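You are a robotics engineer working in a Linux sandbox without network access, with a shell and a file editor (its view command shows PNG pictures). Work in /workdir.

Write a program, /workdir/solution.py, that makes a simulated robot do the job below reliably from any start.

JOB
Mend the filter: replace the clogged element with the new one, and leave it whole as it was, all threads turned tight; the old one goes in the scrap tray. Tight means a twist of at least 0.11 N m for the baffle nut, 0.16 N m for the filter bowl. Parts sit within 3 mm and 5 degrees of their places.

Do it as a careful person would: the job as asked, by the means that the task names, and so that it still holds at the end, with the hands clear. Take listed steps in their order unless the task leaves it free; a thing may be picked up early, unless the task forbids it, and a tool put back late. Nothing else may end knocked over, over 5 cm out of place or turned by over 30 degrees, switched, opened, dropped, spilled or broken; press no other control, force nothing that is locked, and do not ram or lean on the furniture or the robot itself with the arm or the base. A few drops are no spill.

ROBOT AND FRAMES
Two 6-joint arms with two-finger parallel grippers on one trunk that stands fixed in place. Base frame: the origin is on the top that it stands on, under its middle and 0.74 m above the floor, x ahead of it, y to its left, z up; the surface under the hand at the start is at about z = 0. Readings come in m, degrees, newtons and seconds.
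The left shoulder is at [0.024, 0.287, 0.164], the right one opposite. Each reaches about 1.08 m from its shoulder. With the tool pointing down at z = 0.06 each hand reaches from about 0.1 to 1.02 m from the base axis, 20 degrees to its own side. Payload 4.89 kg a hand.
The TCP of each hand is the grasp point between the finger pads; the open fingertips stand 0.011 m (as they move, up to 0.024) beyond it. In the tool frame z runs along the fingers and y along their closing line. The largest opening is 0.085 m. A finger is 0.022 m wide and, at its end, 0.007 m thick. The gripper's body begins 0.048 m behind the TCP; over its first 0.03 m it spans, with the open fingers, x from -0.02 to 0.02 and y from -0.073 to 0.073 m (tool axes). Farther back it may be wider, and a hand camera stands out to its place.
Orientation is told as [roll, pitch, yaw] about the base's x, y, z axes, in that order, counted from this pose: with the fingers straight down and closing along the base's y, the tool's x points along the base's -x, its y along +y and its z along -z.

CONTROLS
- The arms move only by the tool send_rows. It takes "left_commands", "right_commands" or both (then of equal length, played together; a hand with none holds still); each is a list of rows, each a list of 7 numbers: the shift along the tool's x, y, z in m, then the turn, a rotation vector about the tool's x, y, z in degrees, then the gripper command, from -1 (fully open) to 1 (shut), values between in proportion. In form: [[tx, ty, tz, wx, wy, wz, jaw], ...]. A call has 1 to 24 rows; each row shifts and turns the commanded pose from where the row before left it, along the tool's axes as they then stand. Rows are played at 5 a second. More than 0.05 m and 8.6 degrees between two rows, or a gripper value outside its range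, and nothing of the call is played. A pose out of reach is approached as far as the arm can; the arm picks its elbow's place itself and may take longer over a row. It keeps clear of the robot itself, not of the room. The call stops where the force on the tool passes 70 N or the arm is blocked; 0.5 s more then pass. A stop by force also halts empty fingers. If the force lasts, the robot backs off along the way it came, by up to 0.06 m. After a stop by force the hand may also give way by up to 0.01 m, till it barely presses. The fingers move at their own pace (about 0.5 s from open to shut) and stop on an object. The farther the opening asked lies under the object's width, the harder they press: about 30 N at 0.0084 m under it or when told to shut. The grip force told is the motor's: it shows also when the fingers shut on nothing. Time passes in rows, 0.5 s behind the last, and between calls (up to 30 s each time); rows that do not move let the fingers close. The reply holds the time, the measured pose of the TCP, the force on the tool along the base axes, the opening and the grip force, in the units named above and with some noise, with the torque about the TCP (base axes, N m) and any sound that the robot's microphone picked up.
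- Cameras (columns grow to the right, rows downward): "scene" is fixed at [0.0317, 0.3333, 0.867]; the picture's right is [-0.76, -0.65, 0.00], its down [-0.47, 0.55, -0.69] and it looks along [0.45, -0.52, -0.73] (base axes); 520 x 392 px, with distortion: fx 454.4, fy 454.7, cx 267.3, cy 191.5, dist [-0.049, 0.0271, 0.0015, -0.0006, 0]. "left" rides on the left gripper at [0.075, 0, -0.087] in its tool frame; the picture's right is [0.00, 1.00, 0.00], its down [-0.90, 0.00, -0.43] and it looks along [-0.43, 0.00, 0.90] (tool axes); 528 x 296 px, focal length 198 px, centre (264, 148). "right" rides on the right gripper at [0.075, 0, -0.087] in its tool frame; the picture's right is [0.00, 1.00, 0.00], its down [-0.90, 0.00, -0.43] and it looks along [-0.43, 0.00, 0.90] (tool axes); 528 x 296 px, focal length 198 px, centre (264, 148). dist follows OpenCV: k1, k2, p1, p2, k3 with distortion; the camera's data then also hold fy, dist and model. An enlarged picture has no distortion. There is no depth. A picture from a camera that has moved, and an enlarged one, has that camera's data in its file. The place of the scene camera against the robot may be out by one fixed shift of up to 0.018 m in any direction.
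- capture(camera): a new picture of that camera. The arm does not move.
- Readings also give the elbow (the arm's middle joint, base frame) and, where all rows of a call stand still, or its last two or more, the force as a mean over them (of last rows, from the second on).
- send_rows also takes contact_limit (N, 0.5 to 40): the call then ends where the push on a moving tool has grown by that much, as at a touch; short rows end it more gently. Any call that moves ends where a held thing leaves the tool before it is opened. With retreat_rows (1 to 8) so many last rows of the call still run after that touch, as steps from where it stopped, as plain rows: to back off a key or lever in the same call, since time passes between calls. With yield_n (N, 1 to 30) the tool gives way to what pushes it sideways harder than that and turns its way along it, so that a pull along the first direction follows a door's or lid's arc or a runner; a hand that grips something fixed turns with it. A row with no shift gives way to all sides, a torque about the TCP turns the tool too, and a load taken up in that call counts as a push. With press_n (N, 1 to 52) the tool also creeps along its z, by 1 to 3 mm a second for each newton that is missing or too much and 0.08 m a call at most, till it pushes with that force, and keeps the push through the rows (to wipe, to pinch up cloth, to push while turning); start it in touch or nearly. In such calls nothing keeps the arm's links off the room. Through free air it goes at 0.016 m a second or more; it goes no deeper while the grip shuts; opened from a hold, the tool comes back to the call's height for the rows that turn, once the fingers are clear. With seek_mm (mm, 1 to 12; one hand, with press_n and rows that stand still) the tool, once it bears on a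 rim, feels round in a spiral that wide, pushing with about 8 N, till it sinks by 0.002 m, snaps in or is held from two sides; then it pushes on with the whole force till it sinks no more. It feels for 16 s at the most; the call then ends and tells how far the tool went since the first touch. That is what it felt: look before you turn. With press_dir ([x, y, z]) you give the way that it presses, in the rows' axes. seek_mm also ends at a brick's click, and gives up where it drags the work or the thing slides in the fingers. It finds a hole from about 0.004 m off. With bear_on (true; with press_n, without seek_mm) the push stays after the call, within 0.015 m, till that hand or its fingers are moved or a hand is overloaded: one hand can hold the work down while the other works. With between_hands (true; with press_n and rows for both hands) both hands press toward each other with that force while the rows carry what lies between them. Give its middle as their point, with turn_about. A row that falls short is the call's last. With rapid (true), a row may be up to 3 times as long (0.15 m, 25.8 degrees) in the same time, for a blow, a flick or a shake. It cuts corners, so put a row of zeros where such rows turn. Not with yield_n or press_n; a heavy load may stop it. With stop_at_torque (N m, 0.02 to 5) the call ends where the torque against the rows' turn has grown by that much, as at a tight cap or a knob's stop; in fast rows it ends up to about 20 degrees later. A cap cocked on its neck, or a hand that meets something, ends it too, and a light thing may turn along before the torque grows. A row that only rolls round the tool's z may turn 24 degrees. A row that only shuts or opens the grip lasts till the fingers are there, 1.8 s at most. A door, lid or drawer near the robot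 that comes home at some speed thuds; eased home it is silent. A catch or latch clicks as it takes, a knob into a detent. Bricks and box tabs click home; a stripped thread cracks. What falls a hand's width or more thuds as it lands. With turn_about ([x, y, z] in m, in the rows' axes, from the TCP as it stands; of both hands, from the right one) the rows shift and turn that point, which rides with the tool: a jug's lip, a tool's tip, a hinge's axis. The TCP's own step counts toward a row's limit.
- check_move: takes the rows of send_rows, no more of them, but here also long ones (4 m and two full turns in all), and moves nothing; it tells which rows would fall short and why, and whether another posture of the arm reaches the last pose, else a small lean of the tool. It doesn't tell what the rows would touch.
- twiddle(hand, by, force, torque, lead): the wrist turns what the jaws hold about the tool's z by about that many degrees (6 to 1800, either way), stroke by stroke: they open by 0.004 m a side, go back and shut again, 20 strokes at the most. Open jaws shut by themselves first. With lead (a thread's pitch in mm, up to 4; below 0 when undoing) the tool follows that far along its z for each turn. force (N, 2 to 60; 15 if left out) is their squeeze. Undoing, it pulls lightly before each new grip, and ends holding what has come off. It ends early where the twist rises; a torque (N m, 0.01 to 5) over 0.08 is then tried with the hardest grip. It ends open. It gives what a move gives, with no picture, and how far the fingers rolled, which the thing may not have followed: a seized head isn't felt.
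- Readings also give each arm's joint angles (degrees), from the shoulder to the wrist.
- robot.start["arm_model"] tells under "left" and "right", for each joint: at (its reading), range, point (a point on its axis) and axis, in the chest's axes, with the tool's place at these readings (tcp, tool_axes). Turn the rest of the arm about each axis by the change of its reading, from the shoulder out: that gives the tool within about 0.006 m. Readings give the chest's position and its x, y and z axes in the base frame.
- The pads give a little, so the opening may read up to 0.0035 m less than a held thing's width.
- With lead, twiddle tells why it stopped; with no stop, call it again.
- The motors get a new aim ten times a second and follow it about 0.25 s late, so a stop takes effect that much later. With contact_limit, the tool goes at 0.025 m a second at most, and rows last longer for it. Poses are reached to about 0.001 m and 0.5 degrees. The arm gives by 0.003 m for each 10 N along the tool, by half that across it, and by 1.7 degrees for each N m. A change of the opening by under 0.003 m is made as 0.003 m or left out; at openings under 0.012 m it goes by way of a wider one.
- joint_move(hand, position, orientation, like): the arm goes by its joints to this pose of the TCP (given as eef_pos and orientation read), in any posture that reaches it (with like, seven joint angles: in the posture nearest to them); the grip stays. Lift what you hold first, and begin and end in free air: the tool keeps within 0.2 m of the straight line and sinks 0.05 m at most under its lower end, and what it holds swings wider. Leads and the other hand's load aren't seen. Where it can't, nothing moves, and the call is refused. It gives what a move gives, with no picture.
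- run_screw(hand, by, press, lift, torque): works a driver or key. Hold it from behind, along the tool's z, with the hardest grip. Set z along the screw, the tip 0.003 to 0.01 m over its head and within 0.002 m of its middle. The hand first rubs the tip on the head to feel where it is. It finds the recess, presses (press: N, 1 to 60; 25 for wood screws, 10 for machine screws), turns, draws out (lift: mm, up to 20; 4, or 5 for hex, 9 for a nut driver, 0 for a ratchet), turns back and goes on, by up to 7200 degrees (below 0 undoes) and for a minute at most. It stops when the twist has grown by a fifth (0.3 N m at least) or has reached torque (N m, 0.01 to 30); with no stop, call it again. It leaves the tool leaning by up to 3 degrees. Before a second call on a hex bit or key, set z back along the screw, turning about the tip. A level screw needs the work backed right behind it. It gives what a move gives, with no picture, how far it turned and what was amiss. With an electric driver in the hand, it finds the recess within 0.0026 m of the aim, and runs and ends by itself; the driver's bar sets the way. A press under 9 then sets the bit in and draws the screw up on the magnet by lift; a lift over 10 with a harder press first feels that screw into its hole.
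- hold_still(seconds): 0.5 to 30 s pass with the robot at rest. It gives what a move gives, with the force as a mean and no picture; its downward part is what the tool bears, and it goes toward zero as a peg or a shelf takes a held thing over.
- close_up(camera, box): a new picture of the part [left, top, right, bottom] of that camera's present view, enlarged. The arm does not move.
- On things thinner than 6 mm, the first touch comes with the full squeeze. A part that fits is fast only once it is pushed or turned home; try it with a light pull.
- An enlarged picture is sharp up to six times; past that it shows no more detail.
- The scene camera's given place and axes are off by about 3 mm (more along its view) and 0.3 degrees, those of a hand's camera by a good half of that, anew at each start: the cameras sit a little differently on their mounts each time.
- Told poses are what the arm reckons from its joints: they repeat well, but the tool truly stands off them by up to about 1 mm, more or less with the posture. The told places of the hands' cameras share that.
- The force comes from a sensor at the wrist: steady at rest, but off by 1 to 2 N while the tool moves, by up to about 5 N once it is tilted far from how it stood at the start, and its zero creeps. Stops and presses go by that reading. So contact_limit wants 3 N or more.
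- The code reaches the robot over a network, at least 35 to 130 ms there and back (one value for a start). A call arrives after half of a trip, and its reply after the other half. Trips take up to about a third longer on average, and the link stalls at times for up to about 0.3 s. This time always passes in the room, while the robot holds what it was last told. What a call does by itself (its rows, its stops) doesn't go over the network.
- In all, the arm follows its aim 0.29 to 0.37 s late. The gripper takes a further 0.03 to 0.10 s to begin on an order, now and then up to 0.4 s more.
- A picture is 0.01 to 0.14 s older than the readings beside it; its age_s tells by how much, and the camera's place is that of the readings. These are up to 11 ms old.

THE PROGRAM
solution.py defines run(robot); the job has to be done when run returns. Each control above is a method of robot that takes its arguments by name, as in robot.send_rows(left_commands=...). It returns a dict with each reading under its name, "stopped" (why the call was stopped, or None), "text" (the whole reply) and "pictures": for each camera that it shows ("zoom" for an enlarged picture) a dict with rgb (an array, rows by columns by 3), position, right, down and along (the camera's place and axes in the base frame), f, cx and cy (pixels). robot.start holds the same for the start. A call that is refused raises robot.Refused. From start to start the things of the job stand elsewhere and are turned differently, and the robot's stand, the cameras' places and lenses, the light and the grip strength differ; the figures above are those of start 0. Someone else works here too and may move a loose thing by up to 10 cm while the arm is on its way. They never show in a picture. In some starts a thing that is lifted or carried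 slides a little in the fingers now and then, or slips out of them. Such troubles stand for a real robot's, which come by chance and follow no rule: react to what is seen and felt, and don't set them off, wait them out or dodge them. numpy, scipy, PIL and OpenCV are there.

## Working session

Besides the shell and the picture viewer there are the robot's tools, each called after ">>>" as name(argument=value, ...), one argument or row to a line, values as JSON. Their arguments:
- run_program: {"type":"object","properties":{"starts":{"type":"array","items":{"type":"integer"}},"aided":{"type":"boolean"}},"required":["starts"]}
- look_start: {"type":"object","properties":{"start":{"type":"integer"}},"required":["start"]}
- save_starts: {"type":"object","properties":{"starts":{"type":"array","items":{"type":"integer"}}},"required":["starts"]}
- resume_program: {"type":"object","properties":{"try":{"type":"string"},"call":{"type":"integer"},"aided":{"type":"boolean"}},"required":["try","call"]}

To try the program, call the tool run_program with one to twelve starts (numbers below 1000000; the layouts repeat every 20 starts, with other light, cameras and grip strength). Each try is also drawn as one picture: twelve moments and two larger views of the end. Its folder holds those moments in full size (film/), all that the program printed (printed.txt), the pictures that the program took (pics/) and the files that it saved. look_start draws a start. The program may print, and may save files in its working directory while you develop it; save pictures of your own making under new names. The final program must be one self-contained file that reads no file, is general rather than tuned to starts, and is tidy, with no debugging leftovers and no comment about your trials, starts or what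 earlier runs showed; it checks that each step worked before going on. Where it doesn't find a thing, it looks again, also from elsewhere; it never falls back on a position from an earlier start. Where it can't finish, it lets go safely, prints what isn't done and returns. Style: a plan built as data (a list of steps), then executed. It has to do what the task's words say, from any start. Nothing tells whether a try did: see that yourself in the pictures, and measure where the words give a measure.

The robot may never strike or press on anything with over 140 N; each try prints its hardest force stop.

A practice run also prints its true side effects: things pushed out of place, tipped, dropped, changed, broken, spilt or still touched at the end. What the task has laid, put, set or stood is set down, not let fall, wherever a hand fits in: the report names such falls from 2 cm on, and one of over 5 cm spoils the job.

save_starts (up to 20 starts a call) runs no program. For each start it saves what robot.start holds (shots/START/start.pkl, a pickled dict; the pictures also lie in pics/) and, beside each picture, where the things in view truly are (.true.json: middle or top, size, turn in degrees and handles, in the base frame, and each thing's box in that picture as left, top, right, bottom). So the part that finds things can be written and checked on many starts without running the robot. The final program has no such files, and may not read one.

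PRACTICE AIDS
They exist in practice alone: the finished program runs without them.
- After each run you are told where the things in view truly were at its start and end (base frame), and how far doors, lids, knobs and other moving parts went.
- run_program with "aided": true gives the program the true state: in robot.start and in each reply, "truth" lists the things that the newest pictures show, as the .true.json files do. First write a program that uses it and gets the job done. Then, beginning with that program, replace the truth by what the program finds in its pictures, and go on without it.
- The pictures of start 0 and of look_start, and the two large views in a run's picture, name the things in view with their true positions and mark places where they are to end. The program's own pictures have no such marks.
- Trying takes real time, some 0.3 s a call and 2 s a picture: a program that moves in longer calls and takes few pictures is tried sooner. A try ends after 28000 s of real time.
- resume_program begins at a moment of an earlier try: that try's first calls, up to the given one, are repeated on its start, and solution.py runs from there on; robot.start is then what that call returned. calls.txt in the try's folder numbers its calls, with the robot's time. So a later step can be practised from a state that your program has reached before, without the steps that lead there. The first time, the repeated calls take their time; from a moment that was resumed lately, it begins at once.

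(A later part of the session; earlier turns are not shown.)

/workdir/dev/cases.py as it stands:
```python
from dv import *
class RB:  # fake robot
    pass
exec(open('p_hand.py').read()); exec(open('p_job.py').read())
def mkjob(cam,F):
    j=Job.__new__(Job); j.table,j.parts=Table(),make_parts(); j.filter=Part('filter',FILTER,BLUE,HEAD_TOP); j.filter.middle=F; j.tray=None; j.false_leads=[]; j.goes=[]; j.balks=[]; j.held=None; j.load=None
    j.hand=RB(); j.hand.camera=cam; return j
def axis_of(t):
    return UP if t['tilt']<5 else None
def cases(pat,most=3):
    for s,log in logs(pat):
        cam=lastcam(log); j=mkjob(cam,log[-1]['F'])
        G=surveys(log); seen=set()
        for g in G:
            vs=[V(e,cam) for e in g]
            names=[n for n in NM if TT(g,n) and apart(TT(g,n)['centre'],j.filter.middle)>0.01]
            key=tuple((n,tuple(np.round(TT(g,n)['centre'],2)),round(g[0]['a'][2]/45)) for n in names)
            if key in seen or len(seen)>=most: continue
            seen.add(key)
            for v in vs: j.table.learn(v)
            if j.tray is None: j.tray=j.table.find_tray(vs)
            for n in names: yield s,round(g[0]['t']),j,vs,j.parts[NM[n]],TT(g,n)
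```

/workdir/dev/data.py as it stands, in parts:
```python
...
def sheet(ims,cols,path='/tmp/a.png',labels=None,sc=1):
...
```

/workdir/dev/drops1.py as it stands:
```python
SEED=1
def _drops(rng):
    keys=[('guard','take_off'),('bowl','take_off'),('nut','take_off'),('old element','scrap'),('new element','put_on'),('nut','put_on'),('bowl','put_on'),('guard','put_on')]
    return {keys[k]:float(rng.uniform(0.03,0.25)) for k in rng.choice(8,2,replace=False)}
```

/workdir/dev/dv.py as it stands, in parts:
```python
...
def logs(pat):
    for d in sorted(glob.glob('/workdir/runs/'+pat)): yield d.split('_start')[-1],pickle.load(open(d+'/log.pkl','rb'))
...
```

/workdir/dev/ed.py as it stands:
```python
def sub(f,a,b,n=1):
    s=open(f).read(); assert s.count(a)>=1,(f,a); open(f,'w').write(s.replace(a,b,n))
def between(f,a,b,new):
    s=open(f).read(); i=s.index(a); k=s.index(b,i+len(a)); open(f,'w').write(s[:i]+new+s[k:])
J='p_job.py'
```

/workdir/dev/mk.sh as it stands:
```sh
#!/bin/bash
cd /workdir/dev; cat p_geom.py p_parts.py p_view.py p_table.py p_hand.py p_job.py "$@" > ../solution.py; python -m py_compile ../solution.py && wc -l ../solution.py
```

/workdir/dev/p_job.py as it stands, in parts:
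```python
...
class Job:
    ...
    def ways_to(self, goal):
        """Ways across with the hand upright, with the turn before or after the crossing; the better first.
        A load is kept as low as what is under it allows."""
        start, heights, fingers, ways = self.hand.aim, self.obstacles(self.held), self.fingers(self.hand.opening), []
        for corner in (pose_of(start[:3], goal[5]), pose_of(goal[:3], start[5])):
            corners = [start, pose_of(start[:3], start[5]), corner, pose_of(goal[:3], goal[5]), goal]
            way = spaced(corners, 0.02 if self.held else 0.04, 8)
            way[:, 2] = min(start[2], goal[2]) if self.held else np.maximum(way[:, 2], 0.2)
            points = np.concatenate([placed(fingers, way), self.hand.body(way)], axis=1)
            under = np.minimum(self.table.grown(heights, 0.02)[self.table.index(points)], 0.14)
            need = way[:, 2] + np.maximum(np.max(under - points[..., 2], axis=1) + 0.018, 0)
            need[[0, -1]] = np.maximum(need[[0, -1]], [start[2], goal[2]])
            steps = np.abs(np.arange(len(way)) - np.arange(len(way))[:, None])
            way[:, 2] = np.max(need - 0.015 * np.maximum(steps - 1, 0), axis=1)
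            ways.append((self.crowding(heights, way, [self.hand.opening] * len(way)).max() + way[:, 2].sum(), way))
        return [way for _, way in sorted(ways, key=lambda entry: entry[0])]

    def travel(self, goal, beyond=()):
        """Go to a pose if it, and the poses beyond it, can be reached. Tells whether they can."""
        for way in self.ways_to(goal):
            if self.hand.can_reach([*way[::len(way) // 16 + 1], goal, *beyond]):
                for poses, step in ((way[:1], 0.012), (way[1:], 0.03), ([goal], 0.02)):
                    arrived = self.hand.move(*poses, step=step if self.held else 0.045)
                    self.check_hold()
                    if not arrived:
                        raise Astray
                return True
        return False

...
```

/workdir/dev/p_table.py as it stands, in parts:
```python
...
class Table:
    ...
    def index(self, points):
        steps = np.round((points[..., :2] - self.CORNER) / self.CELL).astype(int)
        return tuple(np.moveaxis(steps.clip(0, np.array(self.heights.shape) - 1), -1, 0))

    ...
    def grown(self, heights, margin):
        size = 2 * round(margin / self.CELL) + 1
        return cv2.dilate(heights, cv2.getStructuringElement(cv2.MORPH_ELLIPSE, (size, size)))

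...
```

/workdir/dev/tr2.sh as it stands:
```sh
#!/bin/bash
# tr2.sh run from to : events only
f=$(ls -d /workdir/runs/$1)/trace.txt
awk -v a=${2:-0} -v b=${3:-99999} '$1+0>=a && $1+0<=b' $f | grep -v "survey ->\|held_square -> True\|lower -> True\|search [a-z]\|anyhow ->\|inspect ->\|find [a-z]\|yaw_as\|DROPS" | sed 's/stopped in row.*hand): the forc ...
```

```bash
cd /workdir/dev; cat > x.py <<'E'
from ed import *
sub(J,'(way[1:], 0.03)','(way, 0.03)')
sub(J,'under = np.minimum(self.table.grown(heights, 0.02)[self.table.index(points)], 0.14)','under = self.table.grown(heights, 0.02)[self.table.index(points)].clip(0.022, 0.14)')
E
python x.py; python t5.py | tail -12 | cut -c1-200; ./mk.sh trace.py drops1.py
```

```text
84 bowl [0.1135 0.022  0.0243] [ 0.9937  0.1118 -0.0062]
   grip [ 0.12    0.0228  0.0355  0.     30.      6.4197] 0.063 0.04s
   grip [   0.0979    0.0203    0.0357    0.      -30.     -173.5803] 0.063 0.05s
   grip [   0.1135    0.022     0.0373    0.        0.     -173.5803] 0.063 0.04s
   nudge [  0.1135   0.0634   0.0296   0.       0.     -90.    ]
   park [  0.18     0.0542   0.0585   0.     -45.     -90.    ] [0.193 0.193 0.193 0.178 0.168 0.153 0.138 0.123 0.108 0.096 0.096 0.096 0.096 0.096 0.096 0.096 0.096 0.096 0.096 0.096 0.096 0.096 0.0
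90 guard [0.1981 0.001  0.0273] [-0.2264 -0.974   0.0041]
   grip [  0.1981   0.001    0.0403   0.       0.     -13.088 ] 0.072 0.04s
   grip [  0.1981   0.001    0.0403   0.       0.     -13.088 ] 0.072 0.04s
   grip [  0.1974  -0.0023   0.0399   0.     -15.      76.912 ] 0.071 0.04s
   nudge [  0.1733   0.044    0.0719   0.       0.     -60.    ]
   park [   0.31      0.075     0.0415    0.       -0.     -120.    ] [0.089 0.089 0.089 0.092 0.092 0.092 0.089 0.082 0.082 0.082 0.082 0.082 0.082 0.082 0.082 0.082 0.082 0.082 0.082 0.082 0.082 0.0
1371 ../solution.py
```

>>> run_program(
  starts=[80,81,83,84,86,87,88,89,90,91,92,93],
  aided=true,
)

```text
start 80: the program ran to its end; ended at 1041 s after 385 calls; force stops 0; side effects: none; picture: runs/029_start80/film.png
truly, at the start (base frame, m): new element middle [0.287, -0.059, 0.018], turned -81.0 degrees; filter bowl middle [0.348, -0.1, 0.081], turned -90.0 degrees; bowl guard middle [0.348, -0.1, 0.065], turned -90.0 degrees; scrap tray top [0.335, 0.103, 0.004], turned -90.0 degrees; pallet leaflet middle [0.626, -0.55, 0.133], turned -90.0 degrees; filter leaflet middle [0.588, -0.074, 0.133], turned -94.0 degrees; pallet plate middle [0.318, -0.35, 0.022], turned -86.0 degrees; scrap tray middle [0.335, 0.103, 0.015], turned -90.0 degrees
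truly, at the end (base frame, m): filter bowl middle [0.348, -0.1, 0.081], turned -123.0 degrees; bowl guard middle [0.348, -0.1, 0.065], turned -90.0 degrees; clogged element middle [0.334, 0.102, 0.022], turned -90.0 degrees; scrap tray top [0.335, 0.103, 0.004], turned -90.0 degrees; filter leaflet middle [0.588, -0.074, 0.133], turned -94.0 degrees; scrap tray middle [0.335, 0.103, 0.015], turned -90.0 degrees; pallet plate middle [0.318, -0.35, 0.022], turned -86.0 degrees
The filter is mended.

start 81: the program ran to its end; ended at 1201 s after 520 calls; force stops 0; side effects: none; picture: runs/029_start81/film.png
truly, at the start (base frame, m): new element middle [0.26, -0.125, 0.018], turned -101.0 degrees; filter bowl middle [0.348, -0.1, 0.081], turned -90.0 degrees; bowl guard middle [0.348, -0.1, 0.065], turned -90.0 degrees; scrap tray top [0.309, 0.121, 0.004], turned -65.0 degrees; filter leaflet middle [0.539, -0.071, 0.133], turned -92.0 degrees; scrap tray middle [0.309, 0.121, 0.015], turned -65.0 degrees; pallet leaflet middle [0.626, -0.55, 0.133], turned -90.0 degrees; pallet plate middle [0.318, -0.35, 0.022], turned -86.0 degrees
truly, at the end (base frame, m): filter bowl middle [0.348, -0.1, 0.081], turned -85.0 degrees; bowl guard middle [0.348, -0.1, 0.065], turned -29.0 degrees; clogged element middle [0.308, 0.119, 0.022], turned -60.0 degrees; scrap tray top [0.309, 0.121, 0.004], turned -65.0 degrees; filter leaflet middle [0.539, -0.071, 0.133], turned -92.0 degrees; scrap tray middle [0.309, 0.121, 0.015], turned -65.0 degrees; pallet plate middle [0.318, -0.35, 0.022], turned -86.0 degrees
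The filter is mended.

start 83: the program ran to its end; ended at 1159 s after 699 calls; force stops 0; side effects: none; picture: runs/029_start83/film.png
truly, at the start (base frame, m): new element middle [0.369, -0.033, 0.018], turned 80.0 degrees; filter bowl middle [0.348, 0.05, 0.081], turned -90.0 degrees; bowl guard middle [0.348, 0.05, 0.065], turned -90.0 degrees; scrap tray top [0.314, 0.212, 0.004], turned -118.0 degrees; filter leaflet middle [0.585, 0.133, 0.133], turned -89.0 degrees; pallet plate middle [0.318, -0.2, 0.022], turned -86.0 degrees; pallet leaflet middle [0.627, -0.4, 0.133], turned -90.0 degrees
truly, at the end (base frame, m): new element middle [0.347, 0.05, 0.063], turned 169.0 degrees; baffle nut middle [0.24, -0.04, 0.008], turned -143.0 degrees; filter bowl middle [0.224, 0.096, 0.045], turned -88.0 degrees; bowl guard middle [0.239, -0.046, 0.029], turned -85.0 degrees; clogged element middle [0.313, 0.208, 0.022], turned -90.0 degrees; scrap tray top [0.314, 0.212, 0.004], turned -118.0 degrees; scrap tray middle [0.314, 0.212, 0.015], turned -118.0 degrees; pallet plate middle [0.318, -0.2, 0.022], turned -86.0 degrees; filter leaflet middle [0.585, 0.133, 0.133], turned -89.0 degrees
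Stopped: the nut is nowhere to be seen. Not done: screw the baffle nut on tight; screw the bowl on tight; put the guard back.

start 84: the program ran to its end; ended at 810 s after 574 calls; force stops 0; side effects: none; picture: runs/029_start84/film.png
truly, at the start (base frame, m): new element middle [0.357, -0.122, 0.018], turned -100.0 degrees; filter bowl middle [0.298, -0.05, 0.081], turned -90.0 degrees; bowl guard middle [0.298, -0.05, 0.065], turned -90.0 degrees; scrap tray top [0.29, 0.158, 0.004], turned -91.0 degrees; filter leaflet middle [0.523, -0.016, 0.133], turned -92.0 degrees; pallet leaflet middle [0.576, -0.5, 0.133], turned -90.0 degrees; pallet plate middle [0.268, -0.3, 0.022], turned -86.0 degrees; scrap tray middle [0.29, 0.158, 0.015], turned -91.0 degrees
truly, at the end (base frame, m): new element middle [0.357, -0.122, 0.018], turned -100.0 degrees; baffle nut middle [0.298, -0.05, 0.088], turned -90.0 degrees; filter bowl middle [0.086, -0.055, 0.045], turned 1.0 degrees; bowl guard middle [0.18, -0.055, 0.029], turned -90.0 degrees; clogged element middle [0.298, -0.05, 0.063], turned -90.0 degrees; scrap tray top [0.29, 0.158, 0.004], turned -91.0 degrees; scrap tray middle [0.29, 0.158, 0.015], turned -91.0 degrees; pallet plate middle [0.268, -0.3, 0.022], turned -86.0 degrees
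Stopped: it keeps going wrong with the bowl. Not done: unscrew the bowl; unscrew the baffle nut; put the clogged element in the scrap tray; fit the new element; screw the baffle nut on tight; screw the bowl on tight; put the guard back.

start 86: the program ran to its end; ended at 1138 s after 449 calls; force stops 0; side effects: none; picture: runs/029_start86/film.png
truly, at the start (base frame, m): new element middle [0.204, -0.042, 0.018], turned -61.0 degrees; filter bowl middle [0.348, 0.05, 0.081], turned -90.0 degrees; bowl guard middle [0.348, 0.05, 0.065], turned -90.0 degrees; scrap tray top [0.233, 0.123, 0.004], turned -109.0 degrees; pallet leaflet middle [0.627, -0.4, 0.133], turned -90.0 degrees; pallet plate middle [0.318, -0.2, 0.022], turned -86.0 degrees; filter leaflet middle [0.535, 0.135, 0.133], turned -99.0 degrees
truly, at the end (base frame, m): filter bowl middle [0.348, 0.05, 0.081], turned -131.0 degrees; bowl guard middle [0.348, 0.05, 0.065], turned -90.0 degrees; clogged element middle [0.233, 0.119, 0.022], turned -90.0 degrees; scrap tray top [0.233, 0.123, 0.004], turned -109.0 degrees; filter leaflet middle [0.535, 0.135, 0.133], turned -99.0 degrees; scrap tray middle [0.233, 0.123, 0.015], turned -109.0 degrees; pallet plate middle [0.318, -0.2, 0.022], turned -86.0 degrees
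The filter is mended.

start 87: the program ran to its end; ended at 1163 s after 498 calls; force stops 0; side effects: none; picture: runs/029_start87/film.png
truly, at the start (base frame, m): new element middle [0.239, -0.183, 0.018], turned -17.0 degrees; filter bowl middle [0.298, -0.05, 0.081], turned -90.0 degrees; bowl guard middle [0.298, -0.05, 0.065], turned -90.0 degrees; scrap tray top [0.263, 0.162, 0.004], turned -64.0 degrees; filter leaflet middle [0.501, -0.056, 0.133], turned -91.0 degrees; pallet leaflet middle [0.576, -0.5, 0.133], turned -90.0 degrees; pallet plate middle [0.268, -0.3, 0.022], turned -86.0 degrees; scrap tray middle [0.263, 0.162, 0.015], turned -64.0 degrees
truly, at the end (base frame, m): filter bowl middle [0.298, -0.05, 0.081], turned 169.0 degrees; bowl guard middle [0.298, -0.05, 0.065], turned -90.0 degrees; clogged element middle [0.263, 0.16, 0.022], turned -60.0 degrees; scrap tray top [0.263, 0.162, 0.004], turned -64.0 degrees; filter leaflet middle [0.501, -0.056, 0.133], turned -91.0 degrees; scrap tray middle [0.263, 0.162, 0.015], turned -64.0 degrees; pallet plate middle [0.268, -0.3, 0.022], turned -86.0 degrees
The filter is mended.

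start 88: the program ran to its end; ended at 1737 s after 918 calls; force stops 0; side effects: none; picture: runs/029_start88/film.png
truly, at the start (base frame, m): new element middle [0.322, 0.015, 0.018], turned 64.0 degrees; filter bowl middle [0.298, -0.05, 0.081], turned -90.0 degrees; bowl guard middle [0.298, -0.05, 0.065], turned -90.0 degrees; scrap tray top [0.144, 0.053, 0.004], turned -101.0 degrees; filter leaflet middle [0.521, -0.009, 0.133], turned -99.0 degrees; pallet leaflet middle [0.576, -0.5, 0.133], turned -90.0 degrees; pallet plate middle [0.268, -0.3, 0.022], turned -86.0 degrees
truly, at the end (base frame, m): filter bowl middle [0.298, -0.05, 0.081], turned 79.0 degrees; bowl guard middle [0.298, -0.05, 0.065], turned 30.0 degrees; clogged element middle [0.143, 0.052, 0.022], turned -121.0 degrees; scrap tray top [0.139, 0.054, 0.004], turned -103.0 degrees; filter leaflet middle [0.521, -0.009, 0.133], turned -99.0 degrees; scrap tray middle [0.139, 0.054, 0.015], turned -103.0 degrees; pallet plate middle [0.268, -0.3, 0.022], turned -86.0 degrees
The filter is mended.

start 89: the program ran to its end; ended at 1309 s after 682 calls; force stops 0; side effects: none; picture: runs/029_start89/film.png
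truly, at the start (base frame, m): new element middle [0.304, -0.117, 0.018], turned 106.0 degrees; filter bowl middle [0.348, -0.05, 0.081], turned -90.0 degrees; bowl guard middle [0.348, -0.05, 0.065], turned -90.0 degrees; scrap tray top [0.26, 0.1, 0.004], turned -109.0 degrees; filter leaflet middle [0.563, 0.066, 0.133], turned -88.0 degrees; pallet leaflet middle [0.626, -0.5, 0.133], turned -90.0 degrees; pallet plate middle [0.318, -0.3, 0.022], turned -86.0 degrees; scrap tray middle [0.26, 0.1, 0.015], turned -109.0 degrees
truly, at the end (base frame, m): filter bowl middle [0.348, -0.05, 0.081], turned 105.0 degrees; bowl guard middle [0.348, -0.05, 0.065], turned -90.0 degrees; clogged element middle [0.26, 0.099, 0.022], turned -73.0 degrees; scrap tray top [0.26, 0.1, 0.004], turned -109.0 degrees; filter leaflet middle [0.563, 0.066, 0.133], turned -88.0 degrees; scrap tray middle [0.26, 0.1, 0.015], turned -109.0 degrees; pallet plate middle [0.318, -0.3, 0.022], turned -86.0 degrees
The filter is mended.

start 90: the program ran to its end; ended at 1569 s after 814 calls; force stops 0; side effects: none; picture: runs/029_start90/film.png
truly, at the start (base frame, m): new element middle [0.28, -0.129, 0.018], turned 62.0 degrees; filter bowl middle [0.298, -0.05, 0.081], turned -90.0 degrees; bowl guard middle [0.298, -0.05, 0.065], turned -90.0 degrees; pallet leaflet middle [0.576, -0.5, 0.133], turned -90.0 degrees; filter leaflet middle [0.487, -0.018, 0.133], turned -92.0 degrees
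truly, at the end (base frame, m): new element middle [0.297, -0.05, 0.063], turned 151.0 degrees; filter bowl middle [0.298, -0.05, 0.081], turned -85.0 degrees; bowl guard middle [0.298, -0.05, 0.065], turned 90.0 degrees; clogged element middle [0.133, 0.067, 0.022], turned -120.0 degrees; scrap tray top [0.133, 0.066, 0.004], turned -101.0 degrees; filter leaflet middle [0.487, -0.018, 0.133], turned -92.0 degrees; scrap tray middle [0.133, 0.066, 0.015], turned -101.0 degrees; pallet plate middle [0.268, -0.3, 0.022], turned -86.0 degrees
The filter is mended.

start 91: the program ran to its end; ended at 1310 s after 631 calls; force stops 1, the hardest at 70 N; side effects: none; picture: runs/029_start91/film.png
truly, at the start (base frame, m): new element middle [0.238, -0.071, 0.018], turned 97.0 degrees; filter bowl middle [0.348, 0.0, 0.081], turned -90.0 degrees; bowl guard middle [0.348, 0.0, 0.065], turned -90.0 degrees; scrap tray top [0.381, 0.191, 0.004], turned -87.0 degrees; filter leaflet middle [0.577, 0.05, 0.133], turned -81.0 degrees; pallet leaflet middle [0.627, -0.45, 0.133], turned -90.0 degrees; scrap tray middle [0.381, 0.191, 0.015], turned -87.0 degrees; pallet plate middle [0.318, -0.25, 0.022], turned -86.0 degrees
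truly, at the end (base frame, m): filter bowl middle [0.348, 0.0, 0.081], turned -21.0 degrees; bowl guard middle [0.348, 0.0, 0.065], turned -89.0 degrees; clogged element middle [0.381, 0.19, 0.022], turned -90.0 degrees; scrap tray top [0.381, 0.191, 0.004], turned -87.0 degrees; filter leaflet middle [0.577, 0.05, 0.133], turned -81.0 degrees; scrap tray middle [0.381, 0.191, 0.015], turned -87.0 degrees; pallet plate middle [0.318, -0.25, 0.022], turned -86.0 degrees
The filter is mended.

start 92: the program ran to its end; ended at 1388 s after 734 calls; force stops 0; side effects: none; picture: runs/029_start92/film.png
truly, at the start (base frame, m): new element middle [0.235, -0.092, 0.018], turned 55.0 degrees; filter bowl middle [0.348, 0.0, 0.081], turned -90.0 degrees; bowl guard middle [0.348, 0.0, 0.065], turned -90.0 degrees; scrap tray top [0.259, 0.171, 0.004], turned -102.0 degrees; filter leaflet middle [0.577, 0.102, 0.133], turned -89.0 degrees; pallet leaflet middle [0.627, -0.45, 0.133], turned -90.0 degrees
truly, at the end (base frame, m): filter bowl middle [0.348, 0.0, 0.081], turned -102.0 degrees; bowl guard middle [0.348, 0.0, 0.065], turned -150.0 degrees; clogged element middle [0.257, 0.169, 0.022], turned -17.0 degrees; scrap tray top [0.259, 0.171, 0.004], turned -102.0 degrees; filter leaflet middle [0.577, 0.102, 0.133], turned -89.0 degrees; scrap tray middle [0.259, 0.171, 0.015], turned -102.0 degrees; pallet plate middle [0.318, -0.25, 0.022], turned -86.0 degrees
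The filter is mended.

start 93: the program ran to its end; ended at 1339 s after 643 calls; force stops 0; side effects: none; picture: runs/029_start93/film.png
truly, at the start (base frame, m): new element middle [0.277, -0.137, 0.018], turned 135.0 degrees; filter bowl middle [0.298, -0.05, 0.081], turned -90.0 degrees; bowl guard middle [0.298, -0.05, 0.065], turned -90.0 degrees; scrap tray top [0.267, 0.105, 0.004], turned -109.0 degrees; filter leaflet middle [0.499, 0.076, 0.133], turned -95.0 degrees; pallet leaflet middle [0.576, -0.5, 0.133], turned -90.0 degrees; scrap tray middle [0.267, 0.105, 0.015], turned -109.0 degrees; pallet plate middle [0.268, -0.3, 0.022], turned -86.0 degrees
truly, at the end (base frame, m): filter bowl middle [0.298, -0.05, 0.081], turned -136.0 degrees; bowl guard middle [0.298, -0.05, 0.065], turned -145.0 degrees; clogged element middle [0.267, 0.102, 0.022], turned -90.0 degrees; scrap tray top [0.267, 0.105, 0.004], turned -109.0 degrees; filter leaflet middle [0.499, 0.076, 0.133], turned -95.0 degrees; scrap tray middle [0.267, 0.105, 0.015], turned -109.0 degrees; pallet plate middle [0.268, -0.3, 0.022], turned -86.0 degrees
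The filter is mended.
```

```bash
cd /workdir/dev; grep -h -B8 -A4 "passed\|70" ../runs/029_start91/trace.txt | grep -B8 -A4 "STOP.*\(passed\|overload\|limit\)" | cut -c1-200 | head -20; grep "STOP" ../runs/029_start91/trace.txt | grep -v "changed by" | cut -c1-200; echo; t=$(grep INJECT ../runs/029_start84/trace.txt | head -1 | awk '{print $1}'); ./tr2.sh 029_start84 $t | head -30
```

```text
 922.8    noreach# 1 right hand would fall short: row 4 (row 4: the arm would meet the other arm; short by 0.003 m and 1.0 degrees; another posture of the arm reaches the 
 936.3    approach -> ([  0.2653   0.121    0.0584   0.     -45.     120.    ] 0.062) 
 937.0    STOP send_rows stopped in row 1 (right hand): the force on the tool changed by as much as was asked; the  [0.264, 0.1218, 0.0902] [-2.3, 0.6, 0.6]
 937.9    lower -> False 
 937.9   pick_up bowl
 939.0   measure_load -> True [ 8.3  0.  16.9] [-0.9   0.   -0.44] err [ 0.1 -2.  -1.6] tilt 21/18 q 0.68
 939.0   held_square -> False 
 939.0   park
 940.3    STOP hold_still stopped (right hand): the force on the tool passed its limit at 70 N (the readings are fro [0.2654, 0.1223, 0.0915] [-1.9, 1.6, 2.2]
 940.3    measure_load -> True [ 7.4  0.1 16.8] [-0.89  0.   -0.47] err [-0.8  0.8  0.3] tilt 18/18 q 0.70
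 953.6    approach -> ([  0.2016  -0.0693   0.0667   0.     -45.     -60.    ] 0.061) 
 956.8    STOP send_rows stopped in row 13 (right hand): the force on the tool changed by as much as was asked; the [0.2012, -0.0687, 0.0679] [-1.5, -0.2, 3.0]
 960.7    confirm RAISES Astray 
 481.4    STOP send_rows stopped in row 7 (right hand): the held thing left the tool; the commanded pose is now the [0.2995, -0.1177, 0.0896] [0.1, -0.5, 0.0]
 940.3    STOP hold_still stopped (right hand): the force on the tool passed its limit at 70 N (the readings are fro [0.2654, 0.1223, 0.0915] [-1.9, 1.6, 2.2]
1072.9   STOP send_rows stopped in row 12 (right hand): the held thing left the tool; the commanded pose is now th [0.2843, -0.0585, 0.1455] [0.2, -1.0, 0.1]
1304.1   STOP send_rows stopped in row 2 (right hand): the held thing left the tool; the commanded pose is now the [0.3485, -0.0014, 0.1156] [0.1, -0.2, -0.5]

 256.4 INJECT ('bowl', 'take_off') [0.271, -0.0236, 0.17] 0.0
 256.4 approach RAISES Astray 
 256.4 park RAISES Astray 
 324.1 search -> [0.2916 -0.0439 0.0887] err [11.6 -11.9 -20.3] tilt 142/38 q 0.54
 324.1 pick_up bowl
 334.6 approach -> ([0.2939 -0.0463 0.1013 0. 15. -45.0751] 0.063) 
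 336.6 confirm -> [0.2916 -0.044 0.0887] err [11.6 -12. -20.3] tilt 142/38 q 0.50
 339.6 confirm -> [0.2912 -0.0439 0.0887] err [11.2 -11.9 -20.3] tilt 142/38 q 0.52
 352.2 close_on -> True 
 354.0 park
 355.0 measure_load -> True [-0.1 0.2 12.7] [-0.8 0. 0.6] err [11. -10.9 -20.2] tilt 142/38 q 0.66
 355.0 noreach# 1 right hand would fall short: row 11, 12 (row 11: the arm would meet the robot's body; short by 0.01 m and 6.0 de
 367.6 approach -> ([0.1517 0.0413 0.0347 0. -36.6053 150.] 0.063) 
 370.7 STOP send_rows touch [0.1523, 0.0399, 0.035] [-0.4, -1.4, 1.2]
 374.4 confirm -> [0.1477 0.0459 0.0248] err [-21.3 12.9 -0.2] tilt 90/90 q 0.44
 374.4 pick_up bowl
 385.5 approach -> ([0.1448 0.0477 0.0374 0. -15. -30.4676] 0.063) 
 387.5 confirm -> [0.1508 0.0442 0.0248] err [-18.2 11.2 -0.2] tilt 90/90 q 0.41
 393.5 confirm -> [0.1504 0.0444 0.0248] err [-18.6 11.4 -0.2] tilt 90/90 q 0.36
 404.5 close_on -> True 
 406.3 park
 407.3 measure_load -> False [-0.8 0. 12.7] [0.97 0.01 -0.26] err [-18.8 11.1 0.9] tilt 90/90 q 0.29
 417.9 approach -> ([0.1684 0.083 0.0366 0. -14.7942 150.] 0.062) 
 420.9 STOP send_rows touch [0.1688, 0.0828, 0.037] [-0.7, -0.1, 0.8]
 424.7 confirm -> [0.1663 0.0868 0.0249] err [19.3 -11.2 -0.1] tilt 90/90 q 0.36
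 424.7 pick_up bowl
 435.5 approach -> ([0.1551 0.0935 0.0342 0. 45. -31.0333] 0.063) 
 437.5 confirm -> [0.1667 0.0868 0.0249] err [19.7 -11.2 -0.1] tilt 90/90 q 0.63
 438.7 confirm -> [0.1671 0.0865 0.0249] err [20.1 -11.5 -0.1] tilt 90/90 q 0.64
 452.0 close_on -> True 
```

```bash
cd /workdir/dev; for s in 80 81 83 84 86 87 88 89 90 91 92 93; do echo "== $s"; ./tr2.sh 029_start$s | grep "INJECT\|left the tool\|search ->\|nudge\|fetch\|take_back\|close_on -> False\|confirm RAISES\|lower -> False\|slide_on -> False" | tail -n +2| sed 's/err \[[^]]*\]//; s/ q .*//; s/search -> //; s/STOP send_rows the held thing left the tool;/SLIP/' | awk '{$1="";print}' | cut -c1-44 | head -14 | tr '\n' '|'; echo; done
```

```text
== 80
 INJECT ('guard', 'take_off') [0.3289, -0.09| [0.3483 -0.0992 0.0649] tilt 0/0|
== 81
 INJECT ('guard', 'take_off') [0.3477, -0.10| [0.3481 -0.0999 0.0652] tilt 0/0| INJECT ('nut', 'put_on') [0.2106, -0.0894, | [0.1877 -0.087 0.0068] tilt 0/0| confirm RAISES Astray| [0.2874 -0.0077 0.028] tilt 0/0|
== 83
 INJECT ('guard', 'take_off') [0.2311, 0.050| [0.2003 -0.0043 0.0282] tilt 90/90| [0.1937 0.0212 0.0281] tilt 90/90| confirm RAISES Astray| [0.2087 -0.024 0.0279] tilt 90/90| INJECT ('nut', 'put_on') [0.2608, -0.0126, | None| None| None| None|
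== 84
 INJECT ('bowl', 'take_off') [0.271, -0.0236| [0.2916 -0.0439 0.0887] tilt 142/38| lower -> False| lower -> False| lower -> False| lower -> False| lower -> False| lower -> False| lower -> False| lower -> False| lower -> False| lower -> False| lower -> False| lower -> False|
== 86
 INJECT ('new element', 'put_on') [0.3335, 0| [0.1374 -0.1987 0.0149] tilt 89/90| SLIP [0.3477, 0.0501, 0.1159] [-0.4, -0.2, |
== 87
 INJECT ('nut', 'take_off') [0.3213, 0.0428,| [0.3167 0.0308 0.0079] tilt 0/0| INJECT ('old element', 'scrap') [0.2977, -0| [0.2975 -0.0499 0.0629] tilt 0/0|
== 88
 INJECT ('bowl', 'put_on') [0.241, -0.0729, | [0.2126 0.0022 0.0239] tilt 89/90| close_on -> False| [0.211 0.003 0.0239] tilt 89/90| close_on -> False| [0.2109 0.0029 0.0237] tilt 89/90| nudge bowl| [0.2227 0.023 0.0233] tilt 89/90| close_on -> False| [0.2223 0.0228 0.0232] tilt 89/90| close_on -> False| [0.2225 0.0229 0.0232] tilt 89/90| nudge bowl| [0.224 -0.0004 0.0235] tilt 89/90|
== 89
 INJECT ('old element', 'scrap') [0.2679, 0.| [0.2782 0.0651 0.0227] tilt 0/0| SLIP [0.3353, 0.202, 0.0977] [0.7, -0.1, -0| [0.343 0.211 0.0192] tilt 0/0| INJECT ('nut', 'put_on') [0.4213, -0.1987, | [0.4335 -0.2236 -0.0056] tilt 180/0| close_on -> False| [0.4331 -0.2232 0.0077] tilt 0/0|
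== 90
 INJECT ('guard', 'take_off') [0.2134, -0.06| [0.1983 -0.0017 0.0281] tilt 90/90| close_on -> False| [0.1815 -0.0799 0.028] tilt 90/90| INJECT ('nut', 'take_off') [0.2533, 0.0405,| [0.2568 0.0335 -0.0045] tilt 180/0| close_on -> False| [0.2568 0.0332 0.0071] tilt 0/0| confirm RAISES Astray| [0.3671 0.2799 0.0288] tilt 0/0|
== 91
 SLIP [0.2995, -0.1177, 0.0896] [0.1, -0.5, | [0.3024 -0.1285 0.0073] tilt 0/0| INJECT ('bowl', 'put_on') [0.2989, 0.0637, | [0.2754 0.304 0.0256] tilt 89/90| lower -> False| confirm RAISES Astray| [0.196 -0.06 0.0446] tilt 0/0| SLIP the commanded pose is now th [0.2843, | [0.25 -0.0987 0.0445] tilt 0/0| SLIP [0.3485, -0.0014, 0.1156] [0.1, -0.2, |
== 92
 INJECT ('guard', 'take_off') [0.2921, 0.000| [0.1934 0.0082 0.0288] tilt 0/180| INJECT ('old element', 'scrap') [0.3026, 0.| [0.3096 0.0704 0.0188] tilt 0/0| SLIP [0.3465, -0.0001, 0.1162] [1.3, 0.0, -| SLIP [0.2356, -0.0462, 0.0858] [2.1, 0.8, -| [0.2385 -0.0521 0.0286] tilt 180/180| confirm RAISES Astray| [0.2201 -0.0035 0.0284] tilt 90/90|
== 93
 INJECT ('guard', 'take_off') [0.2971, -0.05| [0.2978 -0.0501 0.0653] tilt 0/0| INJECT ('new element', 'put_on') [0.2978, -| [0.2741 -0.1328 0.0153] tilt 90/90| [0.3811 -0.2144 0.0453] tilt 0/0|
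```

```bash
cd /workdir/dev; ./tr2.sh 029_start92 1050 | grep -v "confirm ->\|measure_load\|close_on -> True\|park$" | cut -c1-110 | head -50;  ./tr2.sh 029_start92 1050 | tail -3; cat > x.py <<'E'
from dv import *
ims=[];lab=[]
def add(r,ts):
  for s,log in logs(r):
    for t in ts:
        e=min(log,key=lambda e:abs(e['t']-t)); ims.append(e['zoom']['rgb']); lab.append(f"{s} {e['t']} {e['tag']}")
add('029_start91',(920,939,940.3))
add('029_start84',(315,324,339.6))
for s,log in logs('029_start88'):
    ts=[e['t'] for e in log if e['tag']=='confirm' and e['step']=='put_on' and e['parts']['bowl'][0] is not None and e['parts']['bowl'][1][2]<0.5]
add('029_start88',(ts[1],ts[3],ts[5]))
add('029_start90',(9999,))
ims.append(cv2.resize(cv2.imread('../runs/029_start90/film.png')[600:,640:,::-1],(528,330))); lab.append('90 end')
sheet(ims,3,labels=lab,sc=0.9)
E
python x.py
```

```text
1052.8 STOP send_rows touch [0.3496, 0.0008, 0.1151] [0.6, 0.5, -0.6]
1056.5 snap_home -> False tight False
1064.3 STOP send_rows the held thing left the tool; [0.3465, -0.0001, 0.1162] [1.3, 0.0, -1.0]
1066.4 snap_home -> False tight False
1066.4 pick_up guard
1069.8 approach -> ([0.3483 -0.0001 0.084 0. 0. 0.] 0.071) 
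1089.5 approach -> ([0.24 -0.0549 0.0482 0. 0.1133 60.] 0.071) 
1092.5 STOP send_rows touch [0.2404, -0.0548, 0.048] [1.0, 0.4, 0.1]
1096.0 pick_up guard
1104.0 approach -> ([0.2356 -0.0469 0.0382 0. -45. -60.] 0.071) 
1121.5 held_square -> False 
1124.3 STOP send_rows the held thing left the tool; [0.2356, -0.0462, 0.0858] [2.1, 0.8, -2.7]
1124.3 approach RAISES Astray 
1124.3 park RAISES Astray 
1173.4 search -> [0.2385 -0.0521 0.0286] err [-0.5 0.9 -0.4] tilt 180/180 q 0.15
1173.4 pick_up guard
1181.6 approach -> ([0.2385 -0.0429 0.0378 0. 45. 90.] 0.071) 
1200.5 held_square -> False 
1209.0 approach -> ([0.2395 -0.0029 0.0383 0. -44.923 120.] 0.071) 
1211.9 STOP send_rows touch [0.2396, -0.0026, 0.0388] [-0.7, 2.2, 2.5]
1215.5 confirm RAISES Astray 
1215.5 lower RAISES Astray 
1215.5 park RAISES Astray 
1265.4 search -> [0.2201 -0.0035 0.0284] err [0.1 0.5 -0.6] tilt 90/90 q 0.51
1265.4 pick_up guard
1265.4 noreach# 1 right hand would fall short: row 16 (row 16: the arm would meet the other arm; short by 0.02
1279.5 approach -> ([0.2168 0.0021 0.0397 0. -30. -59.887] 0.071) 
1299.6 held_square -> False 
1309.8 approach -> ([0.205 0.0288 0.0416 0. 45. 60.] 0.071) 
1312.7 STOP send_rows touch [0.2056, 0.0271, 0.0435] [-2.0, 3.2, -4.8]
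1316.3 pick_up guard
1323.9 approach -> ([0.2076 0.0282 0.048 0. 0. -45.] 0.071) 
1352.5 slide_on guard
1369.0 STOP send_rows touch [0.3484, 0.0005, 0.0856] [1.2, 0.2, 0.4]
1369.0 slide_on -> True 
1380.5 SOUND heard: snap
1383.7 snap_home -> True tight True
1387.6 END cpu 62 pics 109
1383.7 snap_home -> True tight True
1384.8 confirm -> [0.3482 -0. 0.0651] err [0.2 -0. 0.1] tilt 0/0 q 0.65
1387.6 END cpu 62 pics 109
```

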